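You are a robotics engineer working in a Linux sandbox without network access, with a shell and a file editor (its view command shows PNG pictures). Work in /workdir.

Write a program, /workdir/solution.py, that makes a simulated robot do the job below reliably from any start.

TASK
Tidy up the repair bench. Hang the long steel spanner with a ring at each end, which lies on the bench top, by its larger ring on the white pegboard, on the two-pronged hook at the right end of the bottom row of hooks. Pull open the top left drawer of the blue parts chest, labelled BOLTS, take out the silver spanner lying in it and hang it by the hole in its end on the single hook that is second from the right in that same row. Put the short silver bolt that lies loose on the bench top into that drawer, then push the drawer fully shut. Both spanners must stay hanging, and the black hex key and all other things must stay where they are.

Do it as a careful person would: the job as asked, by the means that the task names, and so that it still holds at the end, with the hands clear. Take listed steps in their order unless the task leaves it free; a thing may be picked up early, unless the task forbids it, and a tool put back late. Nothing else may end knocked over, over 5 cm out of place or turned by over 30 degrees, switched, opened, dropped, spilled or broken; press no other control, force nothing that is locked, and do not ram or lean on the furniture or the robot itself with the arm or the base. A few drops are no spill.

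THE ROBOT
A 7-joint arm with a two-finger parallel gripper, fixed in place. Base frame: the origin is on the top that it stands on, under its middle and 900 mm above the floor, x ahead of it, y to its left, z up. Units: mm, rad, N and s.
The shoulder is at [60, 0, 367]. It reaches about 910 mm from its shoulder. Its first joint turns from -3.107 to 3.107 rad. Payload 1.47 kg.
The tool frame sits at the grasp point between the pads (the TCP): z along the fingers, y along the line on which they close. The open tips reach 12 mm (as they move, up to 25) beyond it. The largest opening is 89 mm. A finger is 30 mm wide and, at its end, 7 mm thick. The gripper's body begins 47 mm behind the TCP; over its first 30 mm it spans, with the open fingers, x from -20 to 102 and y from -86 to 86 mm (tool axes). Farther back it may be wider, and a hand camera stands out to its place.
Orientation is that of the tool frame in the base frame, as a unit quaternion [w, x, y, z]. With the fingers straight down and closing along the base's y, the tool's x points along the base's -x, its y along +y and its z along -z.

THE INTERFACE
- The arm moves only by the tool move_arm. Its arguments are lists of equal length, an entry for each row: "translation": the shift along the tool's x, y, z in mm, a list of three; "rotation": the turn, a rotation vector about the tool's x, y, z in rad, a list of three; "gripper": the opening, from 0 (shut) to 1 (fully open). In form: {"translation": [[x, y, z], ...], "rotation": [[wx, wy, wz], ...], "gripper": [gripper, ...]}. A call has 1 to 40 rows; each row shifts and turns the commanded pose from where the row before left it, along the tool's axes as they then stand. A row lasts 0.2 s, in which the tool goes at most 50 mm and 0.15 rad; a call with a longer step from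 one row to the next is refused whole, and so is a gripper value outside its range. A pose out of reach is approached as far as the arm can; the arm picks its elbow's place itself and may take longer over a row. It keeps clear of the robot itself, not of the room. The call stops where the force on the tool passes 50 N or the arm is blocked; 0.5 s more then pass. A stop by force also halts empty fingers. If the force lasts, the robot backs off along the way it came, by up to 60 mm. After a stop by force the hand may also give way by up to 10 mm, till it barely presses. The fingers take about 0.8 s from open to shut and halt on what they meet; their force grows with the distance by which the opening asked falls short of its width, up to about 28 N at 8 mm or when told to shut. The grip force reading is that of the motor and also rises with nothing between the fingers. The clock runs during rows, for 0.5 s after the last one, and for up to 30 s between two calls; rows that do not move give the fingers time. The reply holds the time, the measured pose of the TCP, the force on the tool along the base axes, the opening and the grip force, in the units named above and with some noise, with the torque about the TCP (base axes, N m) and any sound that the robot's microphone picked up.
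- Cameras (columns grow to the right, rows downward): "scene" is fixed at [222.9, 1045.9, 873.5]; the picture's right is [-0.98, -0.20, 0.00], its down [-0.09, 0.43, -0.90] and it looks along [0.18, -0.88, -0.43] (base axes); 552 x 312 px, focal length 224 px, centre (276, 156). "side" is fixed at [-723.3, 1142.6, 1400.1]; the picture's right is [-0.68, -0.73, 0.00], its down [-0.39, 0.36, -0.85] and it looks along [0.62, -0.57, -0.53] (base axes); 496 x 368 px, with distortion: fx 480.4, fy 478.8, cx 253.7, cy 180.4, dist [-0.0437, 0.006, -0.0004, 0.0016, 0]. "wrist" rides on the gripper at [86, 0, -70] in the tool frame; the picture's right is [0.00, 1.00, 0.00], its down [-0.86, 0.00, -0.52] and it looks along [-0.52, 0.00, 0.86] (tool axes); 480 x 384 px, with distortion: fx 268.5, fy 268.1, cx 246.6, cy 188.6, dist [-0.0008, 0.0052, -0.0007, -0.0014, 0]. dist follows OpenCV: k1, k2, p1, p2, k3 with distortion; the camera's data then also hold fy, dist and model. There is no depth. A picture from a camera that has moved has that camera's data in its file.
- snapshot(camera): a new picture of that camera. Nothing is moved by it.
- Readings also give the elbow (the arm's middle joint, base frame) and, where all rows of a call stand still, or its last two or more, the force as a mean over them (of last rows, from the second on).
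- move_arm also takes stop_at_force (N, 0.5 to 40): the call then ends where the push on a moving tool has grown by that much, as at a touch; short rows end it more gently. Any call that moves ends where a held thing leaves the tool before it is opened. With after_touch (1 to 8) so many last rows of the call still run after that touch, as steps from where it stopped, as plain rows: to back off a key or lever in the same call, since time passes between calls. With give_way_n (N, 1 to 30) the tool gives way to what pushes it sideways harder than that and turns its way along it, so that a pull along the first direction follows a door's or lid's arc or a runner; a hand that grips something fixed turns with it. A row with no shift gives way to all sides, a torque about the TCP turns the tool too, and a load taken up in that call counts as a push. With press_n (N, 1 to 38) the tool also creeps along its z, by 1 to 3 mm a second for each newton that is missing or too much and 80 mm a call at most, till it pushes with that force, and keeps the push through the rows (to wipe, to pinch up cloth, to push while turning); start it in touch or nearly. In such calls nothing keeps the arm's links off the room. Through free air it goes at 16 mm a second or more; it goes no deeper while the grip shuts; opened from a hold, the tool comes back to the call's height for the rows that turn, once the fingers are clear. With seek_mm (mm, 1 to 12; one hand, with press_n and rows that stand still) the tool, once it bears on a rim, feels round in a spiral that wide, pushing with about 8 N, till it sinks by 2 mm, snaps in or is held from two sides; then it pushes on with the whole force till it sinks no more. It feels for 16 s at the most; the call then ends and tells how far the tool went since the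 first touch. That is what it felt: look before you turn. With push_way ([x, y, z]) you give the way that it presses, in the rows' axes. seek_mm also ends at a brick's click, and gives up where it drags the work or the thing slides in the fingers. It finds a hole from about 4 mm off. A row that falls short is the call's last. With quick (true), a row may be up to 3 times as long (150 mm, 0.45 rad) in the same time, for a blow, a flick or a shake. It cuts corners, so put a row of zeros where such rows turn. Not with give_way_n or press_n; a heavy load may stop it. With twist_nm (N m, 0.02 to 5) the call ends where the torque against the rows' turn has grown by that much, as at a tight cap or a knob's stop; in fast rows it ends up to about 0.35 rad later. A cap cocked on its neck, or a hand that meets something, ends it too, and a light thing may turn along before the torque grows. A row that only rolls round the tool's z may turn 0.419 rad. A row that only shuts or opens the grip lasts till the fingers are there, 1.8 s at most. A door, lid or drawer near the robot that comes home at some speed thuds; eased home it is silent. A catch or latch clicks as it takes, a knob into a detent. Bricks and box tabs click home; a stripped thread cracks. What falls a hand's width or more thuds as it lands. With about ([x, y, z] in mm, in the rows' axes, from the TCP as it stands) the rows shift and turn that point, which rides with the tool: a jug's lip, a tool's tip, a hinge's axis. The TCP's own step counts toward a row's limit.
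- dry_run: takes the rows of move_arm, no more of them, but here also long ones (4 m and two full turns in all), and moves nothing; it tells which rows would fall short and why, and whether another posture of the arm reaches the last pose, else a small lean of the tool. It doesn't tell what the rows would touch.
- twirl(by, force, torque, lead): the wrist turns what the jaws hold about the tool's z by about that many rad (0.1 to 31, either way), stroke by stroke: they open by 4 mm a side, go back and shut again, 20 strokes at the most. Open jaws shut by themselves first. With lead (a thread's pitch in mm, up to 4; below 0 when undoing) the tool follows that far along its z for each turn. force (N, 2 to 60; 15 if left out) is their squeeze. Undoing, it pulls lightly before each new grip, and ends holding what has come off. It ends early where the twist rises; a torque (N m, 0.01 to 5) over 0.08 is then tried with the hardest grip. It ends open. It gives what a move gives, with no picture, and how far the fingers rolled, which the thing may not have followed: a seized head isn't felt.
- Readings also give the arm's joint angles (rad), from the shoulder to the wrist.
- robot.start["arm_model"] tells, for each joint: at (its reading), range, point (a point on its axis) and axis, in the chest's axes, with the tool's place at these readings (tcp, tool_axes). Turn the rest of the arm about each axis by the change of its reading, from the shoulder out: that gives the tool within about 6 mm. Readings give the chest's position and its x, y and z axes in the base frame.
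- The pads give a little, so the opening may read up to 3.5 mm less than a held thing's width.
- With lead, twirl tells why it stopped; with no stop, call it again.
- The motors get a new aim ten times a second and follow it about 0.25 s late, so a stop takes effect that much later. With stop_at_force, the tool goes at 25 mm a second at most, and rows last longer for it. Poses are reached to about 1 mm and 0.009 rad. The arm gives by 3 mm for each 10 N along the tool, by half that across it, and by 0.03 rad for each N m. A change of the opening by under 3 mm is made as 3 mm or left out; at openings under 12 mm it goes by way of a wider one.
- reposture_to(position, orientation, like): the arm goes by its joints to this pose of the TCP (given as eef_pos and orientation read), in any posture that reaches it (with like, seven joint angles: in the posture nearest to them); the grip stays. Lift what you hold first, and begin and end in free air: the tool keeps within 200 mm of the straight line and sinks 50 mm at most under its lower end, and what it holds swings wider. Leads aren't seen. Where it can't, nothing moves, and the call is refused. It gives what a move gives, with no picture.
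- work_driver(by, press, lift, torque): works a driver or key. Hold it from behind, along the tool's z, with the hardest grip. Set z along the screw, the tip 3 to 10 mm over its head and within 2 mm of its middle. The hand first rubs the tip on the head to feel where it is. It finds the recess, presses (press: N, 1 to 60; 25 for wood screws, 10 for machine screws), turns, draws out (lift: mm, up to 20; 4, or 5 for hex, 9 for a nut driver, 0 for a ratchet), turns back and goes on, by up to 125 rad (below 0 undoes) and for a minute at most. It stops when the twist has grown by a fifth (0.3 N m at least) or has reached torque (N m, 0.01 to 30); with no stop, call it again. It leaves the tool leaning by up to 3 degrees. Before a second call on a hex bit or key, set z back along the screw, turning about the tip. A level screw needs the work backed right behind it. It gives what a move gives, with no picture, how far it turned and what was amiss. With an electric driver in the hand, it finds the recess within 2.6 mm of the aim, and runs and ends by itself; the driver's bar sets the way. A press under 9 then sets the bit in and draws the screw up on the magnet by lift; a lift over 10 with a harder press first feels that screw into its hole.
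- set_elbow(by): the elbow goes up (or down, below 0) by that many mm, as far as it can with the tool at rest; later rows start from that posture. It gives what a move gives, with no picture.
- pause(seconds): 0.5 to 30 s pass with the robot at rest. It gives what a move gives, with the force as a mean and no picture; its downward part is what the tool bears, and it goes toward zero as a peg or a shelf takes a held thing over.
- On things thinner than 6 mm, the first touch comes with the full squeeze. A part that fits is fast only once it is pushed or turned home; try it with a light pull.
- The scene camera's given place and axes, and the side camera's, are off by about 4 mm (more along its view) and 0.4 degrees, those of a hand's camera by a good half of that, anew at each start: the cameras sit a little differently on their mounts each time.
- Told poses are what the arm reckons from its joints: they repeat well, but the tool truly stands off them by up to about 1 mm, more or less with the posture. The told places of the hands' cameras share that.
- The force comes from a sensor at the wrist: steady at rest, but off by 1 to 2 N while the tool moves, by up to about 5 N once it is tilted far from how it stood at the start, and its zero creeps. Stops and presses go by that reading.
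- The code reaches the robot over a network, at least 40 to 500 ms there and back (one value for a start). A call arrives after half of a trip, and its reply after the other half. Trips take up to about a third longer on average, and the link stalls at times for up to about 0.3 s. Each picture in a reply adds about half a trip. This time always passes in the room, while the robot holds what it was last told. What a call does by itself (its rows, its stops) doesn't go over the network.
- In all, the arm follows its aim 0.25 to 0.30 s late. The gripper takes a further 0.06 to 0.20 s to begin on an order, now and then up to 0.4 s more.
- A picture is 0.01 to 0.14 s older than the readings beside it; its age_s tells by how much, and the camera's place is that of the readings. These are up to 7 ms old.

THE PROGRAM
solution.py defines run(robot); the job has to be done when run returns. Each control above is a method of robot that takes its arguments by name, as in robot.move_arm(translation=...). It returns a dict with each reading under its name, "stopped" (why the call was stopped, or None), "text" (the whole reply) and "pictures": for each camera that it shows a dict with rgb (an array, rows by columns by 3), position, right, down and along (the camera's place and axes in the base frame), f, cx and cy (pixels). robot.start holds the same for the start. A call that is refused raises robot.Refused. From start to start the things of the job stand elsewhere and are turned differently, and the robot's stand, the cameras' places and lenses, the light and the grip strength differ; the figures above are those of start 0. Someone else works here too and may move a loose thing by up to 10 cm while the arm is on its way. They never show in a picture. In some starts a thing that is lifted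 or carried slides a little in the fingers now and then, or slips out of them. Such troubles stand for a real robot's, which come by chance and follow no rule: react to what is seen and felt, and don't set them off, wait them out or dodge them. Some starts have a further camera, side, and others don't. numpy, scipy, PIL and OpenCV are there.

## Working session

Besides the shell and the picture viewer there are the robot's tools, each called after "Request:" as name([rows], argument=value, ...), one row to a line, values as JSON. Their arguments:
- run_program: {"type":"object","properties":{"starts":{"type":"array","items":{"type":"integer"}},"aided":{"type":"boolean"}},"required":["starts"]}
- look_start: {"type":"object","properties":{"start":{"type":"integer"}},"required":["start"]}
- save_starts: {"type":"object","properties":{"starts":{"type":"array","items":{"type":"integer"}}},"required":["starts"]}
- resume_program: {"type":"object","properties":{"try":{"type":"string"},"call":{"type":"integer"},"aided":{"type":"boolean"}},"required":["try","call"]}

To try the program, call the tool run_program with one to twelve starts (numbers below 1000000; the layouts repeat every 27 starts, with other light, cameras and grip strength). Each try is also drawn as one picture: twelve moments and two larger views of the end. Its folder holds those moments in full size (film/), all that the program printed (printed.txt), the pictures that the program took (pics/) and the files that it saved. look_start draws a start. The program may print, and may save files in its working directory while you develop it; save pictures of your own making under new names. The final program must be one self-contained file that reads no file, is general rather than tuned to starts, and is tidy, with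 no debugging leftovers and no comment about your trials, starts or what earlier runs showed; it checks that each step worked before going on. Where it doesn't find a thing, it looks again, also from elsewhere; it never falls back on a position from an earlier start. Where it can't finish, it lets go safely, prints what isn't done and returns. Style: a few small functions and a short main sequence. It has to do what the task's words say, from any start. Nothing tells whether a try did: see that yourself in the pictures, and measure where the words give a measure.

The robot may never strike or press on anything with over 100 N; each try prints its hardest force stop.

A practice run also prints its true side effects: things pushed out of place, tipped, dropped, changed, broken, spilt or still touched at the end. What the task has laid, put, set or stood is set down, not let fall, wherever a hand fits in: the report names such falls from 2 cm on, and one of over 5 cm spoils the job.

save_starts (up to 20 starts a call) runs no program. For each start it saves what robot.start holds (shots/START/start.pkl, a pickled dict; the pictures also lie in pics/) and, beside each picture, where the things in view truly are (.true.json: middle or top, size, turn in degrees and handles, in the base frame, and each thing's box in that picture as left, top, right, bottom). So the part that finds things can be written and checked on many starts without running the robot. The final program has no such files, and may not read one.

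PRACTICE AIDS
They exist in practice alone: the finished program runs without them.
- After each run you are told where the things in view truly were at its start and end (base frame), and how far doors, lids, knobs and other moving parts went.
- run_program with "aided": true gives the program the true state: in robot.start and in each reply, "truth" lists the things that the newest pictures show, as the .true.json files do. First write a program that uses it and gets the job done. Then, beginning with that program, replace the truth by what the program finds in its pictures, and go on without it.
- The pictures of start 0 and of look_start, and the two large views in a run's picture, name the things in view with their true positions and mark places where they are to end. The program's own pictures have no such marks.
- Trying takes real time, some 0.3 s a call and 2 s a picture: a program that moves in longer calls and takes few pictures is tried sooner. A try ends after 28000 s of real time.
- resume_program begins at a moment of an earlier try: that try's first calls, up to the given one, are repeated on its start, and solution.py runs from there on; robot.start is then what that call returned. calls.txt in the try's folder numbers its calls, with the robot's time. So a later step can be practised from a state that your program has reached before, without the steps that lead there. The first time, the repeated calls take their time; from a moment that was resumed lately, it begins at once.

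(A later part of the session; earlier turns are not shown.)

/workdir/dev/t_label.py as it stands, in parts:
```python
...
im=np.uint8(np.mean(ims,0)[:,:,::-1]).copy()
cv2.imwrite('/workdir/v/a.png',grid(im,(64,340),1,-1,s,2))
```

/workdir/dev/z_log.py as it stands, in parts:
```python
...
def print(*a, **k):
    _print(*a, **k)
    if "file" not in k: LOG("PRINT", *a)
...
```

Request:
run_program(starts=[118,119,120,121,122,123,124,125,126,127])

```text
start 118: the program ran to its end; ended at 560 s after 217 calls; force stops 0; side effects: none; picture: runs/028_start118/film.png
truly, at the start (base frame, mm): 19 mm ring spanner middle [450.0, -29.0, 3.0], turned 180.0 degrees; bottom right pegboard hook top [382.0, -371.0, 723.0], turned -180.0 degrees; bolts drawer middle [315.0, -310.0, 297.0], slid to 0.0 (shut 0.0, open 120.0); spanner middle [314.0, -285.0, 284.0], turned -180.0 degrees; bottom third pegboard hook top [636.0, -378.0, 723.0], turned -180.0 degrees; axle bolt middle [658.0, -40.0, 9.0], turned 15.0 degrees; bolts drawer top [315.0, -290.0, 278.0], turned -180.0 degrees
truly, at the end (base frame, mm): 19 mm ring spanner middle [373.0, -369.0, 634.0], turned 3.0 degrees; bottom right pegboard hook top [382.0, -371.0, 723.0], turned -180.0 degrees; bolts drawer middle [315.0, -310.0, 297.0], slid to 0.0 (shut 0.0, open 120.0); spanner middle [635.0, -357.0, 642.0], turned 97.0 degrees; bottom third pegboard hook top [636.0, -378.0, 723.0], turned -180.0 degrees; axle bolt middle [315.0, -292.0, 289.0], turned 60.0 degrees; caps drawer middle [315.0, -310.0, 207.0], slid to 0.0 (shut 0.0, open 120.0); nuts drawer middle [120.0, -310.0, 297.0], slid to 0.0 (shut 0.0, open 120.0); links drawer middle [120.0, -310.0, 207.0], slid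 to 0.0 (shut 0.0, open 120.0); spokes drawer middle [315.0, -310.0, 117.0], slid to 0.0 (shut 0.0, open 120.0); pads drawer middle [120.0, -310.0, 117.0], slid to 0.0 (shut 0.0, open 120.0); stem spacer middle [315.0, -280.0, 16.0], turned -72.0 degrees; spacers drawer middle [315.0, -310.0, 28.0], slid to 0.0 (shut 0.0, open 120.0); inner tube box middle [550.0, -379.0, 588.0], turned -180.0 degrees; stem spacer middle [365.0, -280.0, 16.0], turned -105.0 degrees; stem spacer middle [265.0, -280.0, 16.0], turned -75.0 degrees
truly, parts that move: bolts drawer slides from 0 (shut) to 120 (open) mm: 0 at the start, 0 to 120 on the way, 0 at the end; caps drawer slides from 0 (shut) to 120 (open) mm: 0 at the start, 0 to 0 on the way, 0 at the end; spokes drawer slides from 0 (shut) to 120 (open) mm: 0 at the start, 0 to 0 on the way, 0 at the end; spacers drawer slides from 0 (shut) to 120 (open) mm: 0 at the start, 0 to 0 on the way, 0 at the end; pads drawer slides from 0 (shut) to 120 (open) mm: 0 at the start, 0 to 0 on the way, 0 at the end; links drawer slides from 0 (shut) to 120 (open) mm: 0 at the start, 0 to 0 on the way, 0 at the end; bearings drawer slides from 0 (shut) to 120 (open) mm: 0 at the start, 0 to 0 on the way, 0 at the end; nuts drawer slides from 0 (shut) to 120 (open) mm: 0 at the start, 0 to 0 on the way, 0 at the end
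Trouble: the ring spanner slipped out of the fingers
Trouble: the silver spanner slipped out of the fingers
The bench is tidy.

start 119: the program ran to its end; ended at 696 s after 251 calls; force stops 0; side effects: loose bolt tipped; picture: runs/028_start119/film.png
truly, at the start (base frame, mm): 19 mm ring spanner middle [79.0, -300.0, 3.0], turned -90.0 degrees; bottom right pegboard hook top [421.0, -368.0, 723.0], turned -90.0 degrees; bolts drawer middle [360.0, -435.0, 297.0], slid to 0.0 (shut 0.0, open 120.0); bottom third pegboard hook top [428.0, -114.0, 723.0], turned -90.0 degrees; axle bolt middle [6.0, -216.0, 9.0], turned 71.0 degrees; brake pads box middle [429.0, -80.0, 558.0], turned -90.0 degrees; 10 mm ring spanner middle [428.0, 114.0, 662.0], turned -90.0 degrees; patches box middle [429.0, 200.0, 541.0], turned -90.0 degrees; inner tube box middle [429.0, -200.0, 588.0], turned -90.0 degrees; 17 mm ring spanner middle [421.0, 190.0, 842.0], turned -90.0 degrees; 15 mm ring spanner middle [428.0, -191.0, 848.0], turned -90.0 degrees
truly, at the end (base frame, mm): 19 mm ring spanner middle [418.0, -359.0, 633.0], turned 88.0 degrees; bottom right pegboard hook top [421.0, -368.0, 723.0], turned -90.0 degrees; bolts drawer middle [360.0, -435.0, 297.0], slid to 0.0 (shut 0.0, open 120.0); spanner middle [407.0, -116.0, 642.0], turned -153.0 degrees; bottom third pegboard hook top [428.0, -114.0, 723.0], turned -90.0 degrees; axle bolt middle [329.0, -428.0, 288.0], turned -10.0 degrees; caps drawer middle [360.0, -435.0, 207.0], slid to 0.0 (shut 0.0, open 120.0); nuts drawer middle [360.0, -630.0, 297.0], slid to 0.0 (shut 0.0, open 120.0); links drawer middle [360.0, -630.0, 207.0], slid to 0.0 (shut 0.0, open 120.0); spokes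 drawer middle [360.0, -435.0, 117.0], slid to 0.0 (shut 0.0, open 120.0); pads drawer middle [360.0, -630.0, 117.0], slid to 0.0 (shut 0.0, open 120.0); stem spacer middle [330.0, -435.0, 16.0], turned 18.0 degrees; spacers drawer middle [360.0, -435.0, 28.0], slid to 0.0 (shut 0.0, open 120.0); stem spacer middle [330.0, -485.0, 16.0], turned 15.0 degrees; stem spacer middle [330.0, -385.0, 16.0], turned -15.0 degrees; inner tube box middle [429.0, -200.0, 588.0], turned -90.0 degrees
truly, parts that move: bolts drawer slides from 0 (shut) to 120 (open) mm: 0 at the start, 0 to 120 on the way, 0 at the end; caps drawer slides from 0 (shut) to 120 (open) mm: 0 at the start, 0 to 0 on the way, 0 at the end; spokes drawer slides from 0 (shut) to 120 (open) mm: 0 at the start, 0 to 0 on the way, 0 at the end; nuts drawer slides from 0 (shut) to 120 (open) mm: 0 at the start, 0 to 0 on the way, 0 at the end; spacers drawer slides from 0 (shut) to 120 (open) mm: 0 at the start, 0 to 0 on the way, 0 at the end; links drawer slides from 0 (shut) to 120 (open) mm: 0 at the start, 0 to 0 on the way, 0 at the end; pads drawer slides from 0 (shut) to 120 (open) mm: 0 at the start, 0 to 0 on the way, 0 at the end; bearings drawer slides from 0 (shut) to 120 (open) mm: 0 at the start, 0 to 0 on the way, 0 at the end
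Trouble: the bolt does not lie as it seemed to
Trouble: the bolt does not lie as it seemed to
Trouble: the bolt does not lie as it seemed to
Trouble: the bolt does not lie as it seemed to
Trouble: the bolt does not lie as it seemed to
Trouble: the arm found no way
Trouble: the arm found no way
Trouble: the arm found no way
Trouble: the bolt could not be taken
The bench is tidy.

start 120: the program ran to its end; ended at 510 s after 192 calls; force stops 0; side effects: none; picture: runs/028_start120/film.png
truly, at the start (base frame, mm): 19 mm ring spanner middle [268.0, -156.0, 3.0], turned -45.0 degrees; bottom right pegboard hook top [558.0, 37.0, 723.0], turned -45.0 degrees; bolts drawer middle [562.0, -53.0, 297.0], slid to 0.0 (shut 0.0, open 120.0); spanner middle [556.0, -54.0, 284.0], turned 149.0 degrees; bottom third pegboard hook top [383.0, 222.0, 723.0], turned -45.0 degrees; axle bolt middle [318.0, 40.0, 9.0], turned -101.0 degrees; inner tube box middle [445.0, 162.0, 588.0], turned -45.0 degrees; brake pads box middle [360.0, 247.0, 558.0], turned -45.0 degrees; 15 mm ring spanner middle [437.0, 168.0, 848.0], turned -45.0 degrees; 13 mm ring spanner middle [563.0, 42.0, 854.0], turned -45.0 degrees; 10 mm ring spanner middle [222.0, 383.0, 662.0], turned -45.0 degrees
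truly, at the end (base frame, mm): 19 mm ring spanner middle [547.0, 43.0, 634.0], turned 132.0 degrees; bottom right pegboard hook top [558.0, 37.0, 723.0], turned -45.0 degrees; bolts drawer middle [562.0, -53.0, 297.0], slid to 0.1 (shut 0.0, open 120.0); spanner middle [371.0, 209.0, 641.0], turned -128.0 degrees; bottom third pegboard hook top [383.0, 222.0, 723.0], turned -45.0 degrees; axle bolt middle [548.0, -65.0, 289.0], turned -135.0 degrees; caps drawer middle [562.0, -53.0, 207.0], slid to 0.0 (shut 0.0, open 120.0); nuts drawer middle [700.0, -191.0, 297.0], slid to 0.0 (shut 0.0, open 120.0); links drawer middle [700.0, -191.0, 207.0], slid to 0.0 (shut 0.0, open 120.0); spokes drawer middle [562.0, -53.0, 117.0], slid to 0.0 (shut 0.0, open 120.0); pads drawer middle [700.0, -191.0, 117.0], slid to 0.0 (shut 0.0, open 120.0); stem spacer middle [541.0, -74.0, 16.0], turned 63.0 degrees; spacers drawer middle [562.0, -53.0, 28.0], slid to -0.0 (shut 0.0, open 120.0); stem spacer middle [506.0, -39.0, 16.0], turned 30.0 degrees; stem spacer middle [576.0, -110.0, 16.0], turned 60.0 degrees; inner tube box middle [445.0, 162.0, 588.0], turned -45.0 degrees
truly, parts that move: bolts drawer slides from 0 (shut) to 120 (open) mm: 0 at the start, 0 to 120 on the way, 0.1 at the end; caps drawer slides from 0 (shut) to 120 (open) mm: 0 at the start, 0 to 0 on the way, 0 at the end; spokes drawer slides from 0 (shut) to 120 (open) mm: 0 at the start, 0 to 0 on the way, 0 at the end; nuts drawer slides from 0 (shut) to 120 (open) mm: 0 at the start, 0 to 0 on the way, 0 at the end; spacers drawer slides from 0 (shut) to 120 (open) mm: 0 at the start, 0 to 0 on the way, -0 at the end; links drawer slides from 0 (shut) to 120 (open) mm: 0 at the start, 0 to 0 on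 the way, 0 at the end; pads drawer slides from 0 (shut) to 120 (open) mm: 0 at the start, 0 to 0 on the way, 0 at the end; bearings drawer slides from 0 (shut) to 120 (open) mm: 0 at the start, 0 to 0 on the way, 0 at the end
Trouble: the ring spanner slipped out of the fingers
The bench is tidy.

start 121: the program ran to its end; ended at 418 s after 166 calls; force stops 0; side effects: none; picture: runs/028_start121/film.png
truly, at the start (base frame, mm): 19 mm ring spanner middle [339.0, 298.0, 3.0], turned -135.0 degrees; bottom right pegboard hook top [532.0, 8.0, 723.0], turned -135.0 degrees; bolts drawer middle [442.0, 4.0, 297.0], slid to 0.0 (shut 0.0, open 120.0); bottom third pegboard hook top [717.0, 182.0, 723.0], turned -135.0 degrees; axle bolt middle [460.0, 389.0, 9.0], turned -34.0 degrees; inner tube box middle [657.0, 121.0, 588.0], turned -135.0 degrees; 13 mm ring spanner middle [537.0, 3.0, 854.0], turned -135.0 degrees; nuts drawer middle [304.0, -134.0, 297.0], slid to 0.0 (shut 0.0, open 120.0); caps drawer middle [442.0, 4.0, 207.0], slid to 0.0 (shut 0.0, open 120.0); 15 mm ring spanner middle [663.0, 129.0, 848.0], turned -135.0 degrees; brake pads box middle [742.0, 206.0, 558.0], turned -135.0 degrees; links drawer middle [304.0, -134.0, 207.0], slid to 0.0 (shut 0.0, open 120.0)
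truly, at the end (base frame, mm): 19 mm ring spanner middle [513.0, 14.0, 634.0], turned 45.0 degrees; bottom right pegboard hook top [532.0, 8.0, 723.0], turned -135.0 degrees; bolts drawer middle [442.0, 4.0, 297.0], slid to 0.0 (shut 0.0, open 120.0); spanner middle [702.0, 195.0, 641.0], turned 149.0 degrees; bottom third pegboard hook top [717.0, 182.0, 723.0], turned -135.0 degrees; axle bolt middle [419.0, 26.0, 289.0], turned -45.0 degrees; caps drawer middle [442.0, 4.0, 207.0], slid to 0.0 (shut 0.0, open 120.0); nuts drawer middle [304.0, -134.0, 297.0], slid to 0.0 (shut 0.0, open 120.0); links drawer middle [304.0, -134.0, 207.0], slid to 0.0 (shut 0.0, open 120.0); spokes drawer middle [442.0, 4.0, 117.0], slid to 0.0 (shut 0.0, open 120.0); pads drawer middle [304.0, -134.0, 117.0], slid to 0.0 (shut 0.0, open 120.0); stem spacer middle [421.0, 25.0, 16.0], turned -27.0 degrees; spacers drawer middle [442.0, 4.0, 28.0], slid to 0.0 (shut 0.0, open 120.0); stem spacer middle [385.0, -11.0, 16.0], turned -30.0 degrees; stem spacer middle [456.0, 60.0, 16.0], turned -60.0 degrees; inner tube box middle [657.0, 121.0, 588.0], turned -135.0 degrees
truly, parts that move: bolts drawer slides from 0 (shut) to 120 (open) mm: 0 at the start, 0 to 120 on the way, 0 at the end; nuts drawer slides from 0 (shut) to 120 (open) mm: 0 at the start, 0 to 0 on the way, 0 at the end; caps drawer slides from 0 (shut) to 120 (open) mm: 0 at the start, 0 to 0 on the way, 0 at the end; links drawer slides from 0 (shut) to 120 (open) mm: 0 at the start, 0 to 0 on the way, 0 at the end; spokes drawer slides from 0 (shut) to 120 (open) mm: 0 at the start, 0 to 0 on the way, 0 at the end; spacers drawer slides from 0 (shut) to 120 (open) mm: 0 at the start, 0 to 0 on the way, 0 at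 the end; pads drawer slides from 0 (shut) to 120 (open) mm: 0 at the start, 0 to 0 on the way, 0 at the end; bearings drawer slides from 0 (shut) to 120 (open) mm: 0 at the start, 0 to 0 on the way, 0 at the end
The bench is tidy.

start 122: the program ran to its end; ended at 540 s after 188 calls; force stops 0; side effects: loose bolt tipped; picture: runs/028_start122/film.png
truly, at the start (base frame, mm): 19 mm ring spanner middle [268.0, -156.0, 3.0], turned -45.0 degrees; bottom right pegboard hook top [558.0, 37.0, 723.0], turned -45.0 degrees; bolts drawer middle [562.0, -53.0, 297.0], slid to 0.0 (shut 0.0, open 120.0); bottom third pegboard hook top [383.0, 222.0, 723.0], turned -45.0 degrees; axle bolt middle [345.0, 28.0, 9.0], turned 131.0 degrees; inner tube box middle [445.0, 162.0, 588.0], turned -45.0 degrees; brake pads box middle [360.0, 247.0, 558.0], turned -45.0 degrees; 15 mm ring spanner middle [437.0, 168.0, 848.0], turned -45.0 degrees; 13 mm ring spanner middle [563.0, 42.0, 854.0], turned -45.0 degrees; 10 mm ring spanner middle [222.0, 383.0, 662.0], turned -45.0 degrees
truly, at the end (base frame, mm): 19 mm ring spanner middle [548.0, 42.0, 634.0], turned 136.0 degrees; bottom right pegboard hook top [558.0, 37.0, 723.0], turned -45.0 degrees; bolts drawer middle [562.0, -53.0, 297.0], slid to 0.0 (shut 0.0, open 120.0); spanner middle [368.0, 206.0, 642.0], turned -135.0 degrees; bottom third pegboard hook top [383.0, 222.0, 723.0], turned -45.0 degrees; axle bolt middle [548.0, -65.0, 288.0], turned -127.0 degrees; caps drawer middle [562.0, -53.0, 207.0], slid to 0.0 (shut 0.0, open 120.0); nuts drawer middle [700.0, -191.0, 297.0], slid to 0.0 (shut 0.0, open 120.0); links drawer middle [700.0, -191.0, 207.0], slid to 0.0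 (shut 0.0, open 120.0); spokes drawer middle [562.0, -53.0, 117.0], slid to 0.0 (shut 0.0, open 120.0); pads drawer middle [700.0, -191.0, 117.0], slid to 0.0 (shut 0.0, open 120.0); stem spacer middle [541.0, -74.0, 16.0], turned 63.0 degrees; inner tube box middle [445.0, 162.0, 588.0], turned -45.0 degrees; spacers drawer middle [562.0, -53.0, 28.0], slid to 0.0 (shut 0.0, open 120.0); stem spacer middle [506.0, -39.0, 16.0], turned 30.0 degrees; stem spacer middle [576.0, -110.0, 16.0], turned 60.0 degrees
truly, parts that move: bolts drawer slides from 0 (shut) to 120 (open) mm: 0 at the start, 0 to 120 on the way, 0 at the end; caps drawer slides from 0 (shut) to 120 (open) mm: 0 at the start, 0 to 0 on the way, 0 at the end; spokes drawer slides from 0 (shut) to 120 (open) mm: 0 at the start, 0 to 0 on the way, 0 at the end; nuts drawer slides from 0 (shut) to 120 (open) mm: 0 at the start, 0 to 0 on the way, 0 at the end; spacers drawer slides from 0 (shut) to 120 (open) mm: 0 at the start, 0 to 0 on the way, 0 at the end; links drawer slides from 0 (shut) to 120 (open) mm: 0 at the start, 0 to 0 on the way, 0 at the end; pads drawer slides from 0 (shut) to 120 (open) mm: 0 at the start, 0 to 0 on the way, 0 at the end; bearings drawer slides from 0 (shut) to 120 (open) mm: 0 at the start, 0 to 0 on the way, 0 at the end
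Trouble: the fingers missed the bolt
The bench is tidy.

start 123: the program ran to its end; ended at 384 s after 144 calls; force stops 0; side effects: none; picture: runs/028_start123/film.png
truly, at the start (base frame, mm): 19 mm ring spanner middle [79.0, -300.0, 3.0], turned -90.0 degrees; bottom right pegboard hook top [421.0, -368.0, 723.0], turned -90.0 degrees; bolts drawer middle [360.0, -435.0, 297.0], slid to 0.1 (shut 0.0, open 120.0); bottom third pegboard hook top [428.0, -114.0, 723.0], turned -90.0 degrees; axle bolt middle [26.0, -197.0, 9.0], turned 117.0 degrees; brake pads box middle [429.0, -80.0, 558.0], turned -90.0 degrees; patches box middle [429.0, 200.0, 541.0], turned -90.0 degrees; inner tube box middle [429.0, -200.0, 588.0], turned -90.0 degrees; 17 mm ring spanner middle [421.0, 190.0, 842.0], turned -90.0 degrees; 15 mm ring spanner middle [428.0, -191.0, 848.0], turned -90.0 degrees
truly, at the end (base frame, mm): 19 mm ring spanner middle [419.0, -358.0, 634.0], turned 92.0 degrees; bottom right pegboard hook top [421.0, -368.0, 723.0], turned -90.0 degrees; bolts drawer middle [360.0, -435.0, 297.0], slid to 0.0 (shut 0.0, open 120.0); spanner middle [406.0, -115.0, 642.0], turned -168.0 degrees; bottom third pegboard hook top [428.0, -114.0, 723.0], turned -90.0 degrees; axle bolt middle [337.0, -438.0, 289.0], turned 32.0 degrees; caps drawer middle [360.0, -435.0, 207.0], slid to 0.0 (shut 0.0, open 120.0); nuts drawer middle [360.0, -630.0, 297.0], slid to 0.0 (shut 0.0, open 120.0); links drawer middle [360.0, -630.0, 207.0], slid to 0.0 (shut 0.0, open 120.0); spokes drawer middle [360.0, -435.0, 117.0], slid to 0.0 (shut 0.0, open 120.0); pads drawer middle [360.0, -630.0, 117.0], slid to 0.0 (shut 0.0, open 120.0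); stem spacer middle [330.0, -435.0, 16.0], turned 18.0 degrees; spacers drawer middle [360.0, -435.0, 28.0], slid to 0.0 (shut 0.0, open 120.0); stem spacer middle [330.0, -385.0, 16.0], turned -15.0 degrees; stem spacer middle [330.0, -485.0, 16.0], turned 15.0 degrees; inner tube box middle [429.0, -200.0, 588.0], turned -90.0 degrees
truly, parts that move: bolts drawer slides from 0 (shut) to 120 (open) mm: 0.1 at the start, -0 to 120 on the way, 0 at the end; caps drawer slides from 0 (shut) to 120 (open) mm: 0 at the start, 0 to 0 on the way, 0 at the end; spokes drawer slides from 0 (shut) to 120 (open) mm: 0 at the start, 0 to 0 on the way, 0 at the end; spacers drawer slides from 0 (shut) to 120 (open) mm: 0 at the start, 0 to 0 on the way, 0 at the end; nuts drawer slides from 0 (shut) to 120 (open) mm: 0 at the start, 0 to 0 on the way, 0 at the end; links drawer slides from 0 (shut) to 120 (open) mm: 0 at the start, 0 to 0 on the way, 0 at the end; pads drawer slides from 0 (shut) to 120 (open) mm: 0 at the start, 0 to 0 on the way, 0 at the end; bearings drawer slides from 0 (shut) to 120 (open) mm: 0 at the start, 0 to 0 on the way, 0 at the end
The bench is tidy.

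start 124: the program ran to its end; ended at 1170 s after 482 calls; force stops 0; side effects: loose bolt tipped; pressed on wall east with the arm or base; picture: runs/028_start124/film.png
truly, at the start (base frame, mm): 19 mm ring spanner middle [450.0, -29.0, 3.0], turned 180.0 degrees; bottom right pegboard hook top [382.0, -371.0, 723.0], turned -180.0 degrees; bolts drawer middle [315.0, -310.0, 297.0], slid to 0.0 (shut 0.0, open 120.0); spanner middle [314.0, -285.0, 284.0], turned -180.0 degrees; bottom third pegboard hook top [636.0, -378.0, 723.0], turned -180.0 degrees; axle bolt middle [631.0, 47.0, 9.0], turned -91.0 degrees; bolts drawer top [315.0, -290.0, 278.0], turned -180.0 degrees
truly, at the end (base frame, mm): 19 mm ring spanner middle [371.0, -369.0, 633.0], turned -2.0 degrees; bottom right pegboard hook top [382.0, -371.0, 723.0], turned -180.0 degrees; bolts drawer middle [315.0, -310.0, 297.0], slid to 0.0 (shut 0.0, open 120.0); spanner middle [635.0, -358.0, 642.0], turned 108.0 degrees; bottom third pegboard hook top [636.0, -378.0, 723.0], turned -180.0 degrees; axle bolt middle [631.0, 73.0, 20.0], turned 90.0 degrees; caps drawer middle [315.0, -310.0, 207.0], slid to 0.0 (shut 0.0, open 120.0); nuts drawer middle [120.0, -310.0, 297.0], slid to 0.0 (shut 0.0, open 120.0); links drawer middle [120.0, -310.0, 207.0], slid to 0.0 (shut 0.0, open 120.0); spokes drawer middle [315.0, -310.0, 117.0], slid to 0.0 (shut 0.0, open 120.0); pads drawer middle [120.0, -310.0, 117.0], slid to 0.0 (shut 0.0, open 120.0); stem spacer middle [315.0, -280.0, 16.0], turned -72.0 degrees; spacers drawer middle [315.0, -310.0, 28.0], slid to 0.0 (shut 0.0, open 120.0); stem spacer middle [365.0, -280.0, 16.0], turned -105.0 degrees; stem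 spacer middle [265.0, -280.0, 16.0], turned -75.0 degrees; inner tube box middle [550.0, -379.0, 588.0], turned -180.0 degrees
truly, parts that move: bolts drawer slides from 0 (shut) to 120 (open) mm: 0 at the start, 0 to 120 on the way, 0 at the end; caps drawer slides from 0 (shut) to 120 (open) mm: 0 at the start, 0 to 0 on the way, 0 at the end; spokes drawer slides from 0 (shut) to 120 (open) mm: 0 at the start, 0 to 0 on the way, 0 at the end; spacers drawer slides from 0 (shut) to 120 (open) mm: 0 at the start, 0 to 0 on the way, 0 at the end; pads drawer slides from 0 (shut) to 120 (open) mm: 0 at the start, 0 to 0 on the way, 0 at the end; links drawer slides from 0 (shut) to 120 (open) mm: 0 at the start, 0 to 0 on the way, 0 at the end; bearings drawer slides from 0 (shut) to 120 (open) mm: 0 at the start, 0 to 0 on the way, 0 at the end; nuts drawer slides from 0 (shut) to 120 (open) mm: 0 at the start, 0 to 0 on the way, 0 at the end
Trouble: the ring spanner does not show where it was
Trouble: the ring spanner slipped out of the fingers
Trouble: the ring spanner slipped out of the fingers
Trouble: the ring spanner slipped out of the fingers
Trouble: the bolt slipped out of the fingers
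Trouble: the arm found no way
Trouble: the arm found no way
Trouble: the arm found no way
Trouble: the arm found no way
Trouble: the arm found no way
Trouble: the arm found no way
Trouble: the arm found no way
Trouble: the arm found no way
Trouble: the bolt could not be taken
Trouble: the arm found no way
Trouble: the arm found no way
Trouble: the arm found no way
Trouble: the arm found no way
Trouble: the arm found no way
Trouble: the arm found no way
Trouble: the arm found no way
The bench is tidy.

start 125: the program ran to its end; ended at 509 s after 187 calls; force stops 0; side effects: none; picture: runs/028_start125/film.png
truly, at the start (base frame, mm): 19 mm ring spanner middle [268.0, -156.0, 3.0], turned -45.0 degrees; bottom right pegboard hook top [558.0, 37.0, 723.0], turned -45.0 degrees; bolts drawer middle [562.0, -53.0, 297.0], slid to 0.0 (shut 0.0, open 120.0); bottom third pegboard hook top [383.0, 222.0, 723.0], turned -45.0 degrees; axle bolt middle [294.0, -24.0, 9.0], turned -53.0 degrees; inner tube box middle [445.0, 162.0, 588.0], turned -45.0 degrees; brake pads box middle [360.0, 247.0, 558.0], turned -45.0 degrees; 15 mm ring spanner middle [437.0, 168.0, 848.0], turned -45.0 degrees; 13 mm ring spanner middle [563.0, 42.0, 854.0], turned -45.0 degrees; 10 mm ring spanner middle [222.0, 383.0, 662.0], turned -45.0 degrees
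truly, at the end (base frame, mm): 19 mm ring spanner middle [548.0, 44.0, 634.0], turned 135.0 degrees; bottom right pegboard hook top [558.0, 37.0, 723.0], turned -45.0 degrees; bolts drawer middle [562.0, -53.0, 297.0], slid to 0.0 (shut 0.0, open 120.0); spanner middle [369.0, 206.0, 642.0], turned -114.0 degrees; bottom third pegboard hook top [383.0, 222.0, 723.0], turned -45.0 degrees; axle bolt middle [558.0, -120.0, 289.0], turned 34.0 degrees; caps drawer middle [562.0, -53.0, 207.0], slid to 0.0 (shut 0.0, open 120.0); nuts drawer middle [700.0, -191.0, 297.0], slid to 0.0 (shut 0.0, open 120.0); links drawer middle [700.0, -191.0, 207.0], slid to 0.0 (shut 0.0, open 120.0); spokes drawer middle [562.0, -53.0, 117.0], slid to 0.0 (shut 0.0, open 120.0); pads drawer middle [700.0, -191.0, 117.0], slid to 0.0 (shut 0.0, open 120.0); stem spacer middle [541.0, -74.0, 16.0], turned 63.0 degrees; spacers drawer middle [562.0, -53.0, 28.0], slid to 0.0 (shut 0.0, open 120.0); stem spacer middle [506.0, -39.0, 16.0], turned 30.0 degrees; stem spacer middle [576.0, -110.0, 16.0], turned 60.0 degrees; inner tube box middle [445.0, 162.0, 588.0], turned -45.0 degrees
truly, parts that move: bolts drawer slides from 0 (shut) to 120 (open) mm: 0 at the start, 0 to 120 on the way, 0 at the end; caps drawer slides from 0 (shut) to 120 (open) mm: 0 at the start, 0 to 0 on the way, 0 at the end; spokes drawer slides from 0 (shut) to 120 (open) mm: 0 at the start, 0 to 0 on the way, 0 at the end; nuts drawer slides from 0 (shut) to 120 (open) mm: 0 at the start, 0 to 0 on the way, 0 at the end; spacers drawer slides from 0 (shut) to 120 (open) mm: 0 at the start, 0 to 0 on the way, 0 at the end; links drawer slides from 0 (shut) to 120 (open) mm: 0 at the start, 0 to 0 on the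 way, 0 at the end; pads drawer slides from 0 (shut) to 120 (open) mm: 0 at the start, 0 to 0 on the way, 0 at the end; bearings drawer slides from 0 (shut) to 120 (open) mm: 0 at the start, 0 to 0 on the way, 0 at the end
Trouble: the ring spanner slipped out of the fingers
The bench is tidy.

start 126: the program ran to its end; ended at 483 s after 172 calls; force stops 0; side effects: none; picture: runs/028_start126/film.png
truly, at the start (base frame, mm): 19 mm ring spanner middle [339.0, 298.0, 3.0], turned -135.0 degrees; bottom right pegboard hook top [532.0, 8.0, 723.0], turned -135.0 degrees; bolts drawer middle [442.0, 4.0, 297.0], slid to 0.0 (shut 0.0, open 120.0); bottom third pegboard hook top [717.0, 182.0, 723.0], turned -135.0 degrees; axle bolt middle [393.0, 448.0, 9.0], turned -139.0 degrees; nuts drawer middle [304.0, -134.0, 297.0], slid to 0.0 (shut 0.0, open 120.0); 13 mm ring spanner middle [537.0, 3.0, 854.0], turned -135.0 degrees; inner tube box middle [657.0, 121.0, 588.0], turned -135.0 degrees; links drawer middle [304.0, -134.0, 207.0], slid to 0.0 (shut 0.0, open 120.0); caps drawer middle [442.0, 4.0, 207.0], slid to 0.0 (shut 0.0, open 120.0); washers drawer middle [166.0, -272.0, 297.0], slid to 0.0 (shut 0.0, open 120.0)
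truly, at the end (base frame, mm): 19 mm ring spanner middle [523.0, 2.0, 634.0], turned 44.0 degrees; bottom right pegboard hook top [532.0, 8.0, 723.0], turned -135.0 degrees; bolts drawer middle [442.0, 4.0, 297.0], slid to 0.0 (shut 0.0, open 120.0); spanner middle [702.0, 196.0, 642.0], turned 158.0 degrees; bottom third pegboard hook top [717.0, 182.0, 723.0], turned -135.0 degrees; axle bolt middle [421.0, 26.0, 289.0], turned -75.0 degrees; caps drawer middle [442.0, 4.0, 207.0], slid to 0.0 (shut 0.0, open 120.0); nuts drawer middle [304.0, -134.0, 297.0], slid to 0.0 (shut 0.0, open 120.0); links drawer middle [304.0, -134.0, 207.0], slid to 0.0 (shut 0.0, open 120.0); spokes drawer middle [442.0, 4.0, 117.0], slid to 0.0 (shut 0.0, open 120.0); pads drawer middle [304.0, -134.0, 117.0], slid to 0.0 (shut 0.0, open 120.0); stem spacer middle [421.0, 25.0, 16.0], turned -27.0 degrees; spacers drawer middle [442.0, 4.0, 28.0], slid to 0.0 (shut 0.0, open 120.0); stem spacer middle [385.0, -11.0, 16.0], turned -30.0 degrees; stem spacer middle [456.0, 60.0, 16.0], turned -60.0 degrees; inner tube box middle [657.0, 121.0, 588.0], turned -135.0 degrees
truly, parts that move: bolts drawer slides from 0 (shut) to 120 (open) mm: 0 at the start, 0 to 120 on the way, 0 at the end; nuts drawer slides from 0 (shut) to 120 (open) mm: 0 at the start, 0 to 0 on the way, 0 at the end; links drawer slides from 0 (shut) to 120 (open) mm: 0 at the start, 0 to 0 on the way, 0 at the end; caps drawer slides from 0 (shut) to 120 (open) mm: 0 at the start, 0 to 0 on the way, 0 at the end; washers drawer slides from 0 (shut) to 120 (open) mm: 0 at the start, 0 to 0 on the way, 0 at the end; spokes drawer slides from 0 (shut) to 120 (open) mm: 0 at the start, 0 to 0 on the way, 0 at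 the end; spacers drawer slides from 0 (shut) to 120 (open) mm: 0 at the start, 0 to 0 on the way, 0 at the end; pads drawer slides from 0 (shut) to 120 (open) mm: 0 at the start, 0 to 0 on the way, 0 at the end
The bench is tidy.

start 127: the program ran to its end; ended at 444 s after 171 calls; force stops 0; side effects: none; picture: runs/028_start127/film.png
truly, at the start (base frame, mm): 19 mm ring spanner middle [268.0, -156.0, 3.0], turned -45.0 degrees; bottom right pegboard hook top [558.0, 37.0, 723.0], turned -45.0 degrees; bolts drawer middle [562.0, -53.0, 297.0], slid to 0.0 (shut 0.0, open 120.0); bottom third pegboard hook top [383.0, 222.0, 723.0], turned -45.0 degrees; axle bolt middle [343.0, -4.0, 9.0], turned 65.0 degrees; inner tube box middle [445.0, 162.0, 588.0], turned -45.0 degrees; brake pads box middle [360.0, 247.0, 558.0], turned -45.0 degrees; 15 mm ring spanner middle [437.0, 168.0, 848.0], turned -45.0 degrees; 13 mm ring spanner middle [563.0, 42.0, 854.0], turned -45.0 degrees; 10 mm ring spanner middle [222.0, 383.0, 662.0], turned -45.0 degrees
truly, at the end (base frame, mm): 19 mm ring spanner middle [551.0, 44.0, 633.0], turned 137.0 degrees; bottom right pegboard hook top [558.0, 37.0, 723.0], turned -45.0 degrees; bolts drawer middle [562.0, -53.0, 297.0], slid to 0.0 (shut 0.0, open 120.0); spanner middle [369.0, 205.0, 642.0], turned -106.0 degrees; bottom third pegboard hook top [383.0, 222.0, 723.0], turned -45.0 degrees; axle bolt middle [541.0, -75.0, 289.0], turned 16.0 degrees; caps drawer middle [562.0, -53.0, 207.0], slid to 0.0 (shut 0.0, open 120.0); nuts drawer middle [700.0, -191.0, 297.0], slid to 0.0 (shut 0.0, open 120.0); links drawer middle [700.0, -191.0, 207.0], slid to 0.0 (shut 0.0, open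 120.0); spokes drawer middle [562.0, -53.0, 117.0], slid to 0.0 (shut 0.0, open 120.0); pads drawer middle [700.0, -191.0, 117.0], slid to 0.0 (shut 0.0, open 120.0); stem spacer middle [541.0, -74.0, 16.0], turned 63.0 degrees; spacers drawer middle [562.0, -53.0, 28.0], slid to 0.0 (shut 0.0, open 120.0); stem spacer middle [506.0, -39.0, 16.0], turned 30.0 degrees; stem spacer middle [576.0, -110.0, 16.0], turned 60.0 degrees; inner tube box middle [445.0, 162.0, 588.0], turned -45.0 degrees
truly, parts that move: bolts drawer slides from 0 (shut) to 120 (open) mm: 0 at the start, 0 to 120 on the way, 0 at the end; caps drawer slides from 0 (shut) to 120 (open) mm: 0 at the start, 0 to 0 on the way, 0 at the end; spokes drawer slides from 0 (shut) to 120 (open) mm: 0 at the start, 0 to 0 on the way, 0 at the end; nuts drawer slides from 0 (shut) to 120 (open) mm: 0 at the start, 0 to 0 on the way, 0 at the end; spacers drawer slides from 0 (shut) to 120 (open) mm: 0 at the start, 0 to 0 on the way, 0 at the end; links drawer slides from 0 (shut) to 120 (open) mm: 0 at the start, 0 to 0 on the way, 0 at the end; pads drawer slides from 0 (shut) to 120 (open) mm: 0 at the start, 0 to 0 on the way, 0 at the end; bearings drawer slides from 0 (shut) to 120 (open) mm: 0 at the start, 0 to 0 on the way, 0 at the end
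The bench is tidy.
```

```bash
cd /workdir && cat > dev/sheet.py <<'EOF'
"""sheet.py run cols scale pic-indices(from the sorted list of wrist pictures; python expr)"""
import sys,glob,cv2,numpy as np,os
fs=sorted(glob.glob(f'/workdir/runs/{sys.argv[1]}/pics/*wrist.png')); cols,s=int(sys.argv[2]),float(sys.argv[3]); tiles=[]
for k in eval(sys.argv[4]):
    im=cv2.resize(cv2.imread(fs[k]),None,fx=s,fy=s,interpolation=cv2.INTER_AREA if s<1 else cv2.INTER_CUBIC)
    cv2.putText(im,f'{k%len(fs)} {os.path.basename(fs[k])[:3]}',(2,14),0,.5,(0,255,255),2); tiles.append(im)
while len(tiles)%cols: tiles.append(tiles[0]*0)
cv2.imwrite('/workdir/v/a.png',np.vstack([np.hstack(tiles[i:i+cols]) for i in range(0,len(tiles),cols)])); print(len(fs))
EOF
ls runs/028_start124/pics | tail -4; grep snapshot runs/028_start124/calls.txt | awk '{printf "%s ",$1}'; echo; python dev/sheet.py 028_start124 5 0.62 'list(range(-40,0,2))'; grep -h 'truth axle' runs/020_start53/dbg.txt | uniq | cut -c1-70 | tail -8
```

```text
525_wrist.json
525_wrist.png
535_wrist.json
535_wrist.png
4 6 8 11 15 18 21 29 31 34 46 54 56 59 71 79 81 84 87 99 113 115 117 126 132 141 146 151 165 167 170 184 192 194 196 206 209 211 214 223 225 227 232 235 239 242 247 250 253 256 261 264 267 273 282 285 287 292 295 298 300 302 304 309 312 315 317 322 325 329 338 341 344 347 352 355 358 361 366 369 372 375 380 383 386 390 395 398 401 404 409 412 415 418 423 426 429 432 437 440 443 446 451 459 461 463 469 478 
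109
     truth axle bolt [-108.2 -166.2    9. ] -122 0
     truth axle bolt [-109.  -166.1    9. ] -122 0
     truth axle bolt [-103.  -166.1    7.5] -121 0
     truth axle bolt [  -5.3 -219.6    3.5] 207 167
     truth axle bolt [105.3 -72.9 283.5] 120 167
     truth axle bolt [105.   47.3 283.5] 120 167
```

View /workdir/v/a.png

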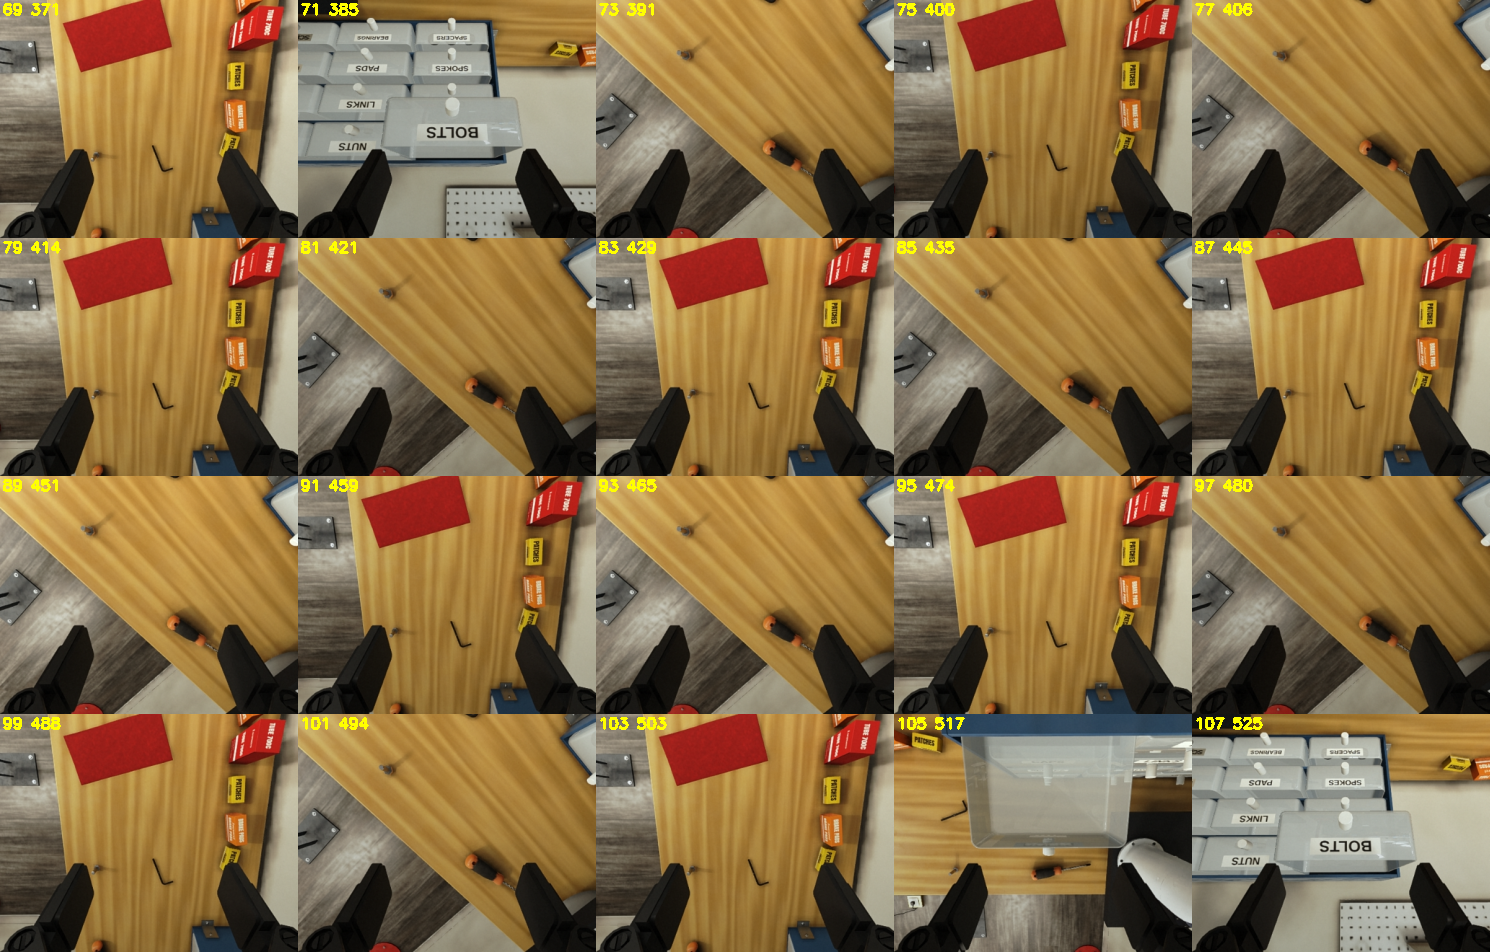

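```bash
cd /workdir; ls; ls runs | tail -20; wc -l dev/p_*.py; md5sum solution.py final.py
```

```text
build.sh
dev
final.py
mont.py
pics
runs
shots
solution.py
start0
summ.py
v
021_start117
022_start112
023_start112
024_start112
025_start112
027_start109
027_start201
027_start202
027_start207
027_start215
028_start118
028_start119
028_start120
028_start121
028_start122
028_start123
028_start124
028_start125
028_start126
028_start127
  148 dev/p_arm.py
  140 dev/p_bot.py
   90 dev/p_find.py
  217 dev/p_grasp.py
  112 dev/p_head.py
  450 dev/p_task.py
  130 dev/p_things.py
   93 dev/p_vis.py
 1380 total
51289209a6c82c129c447756b3adab52  solution.py
51289209a6c82c129c447756b3adab52  final.py
```

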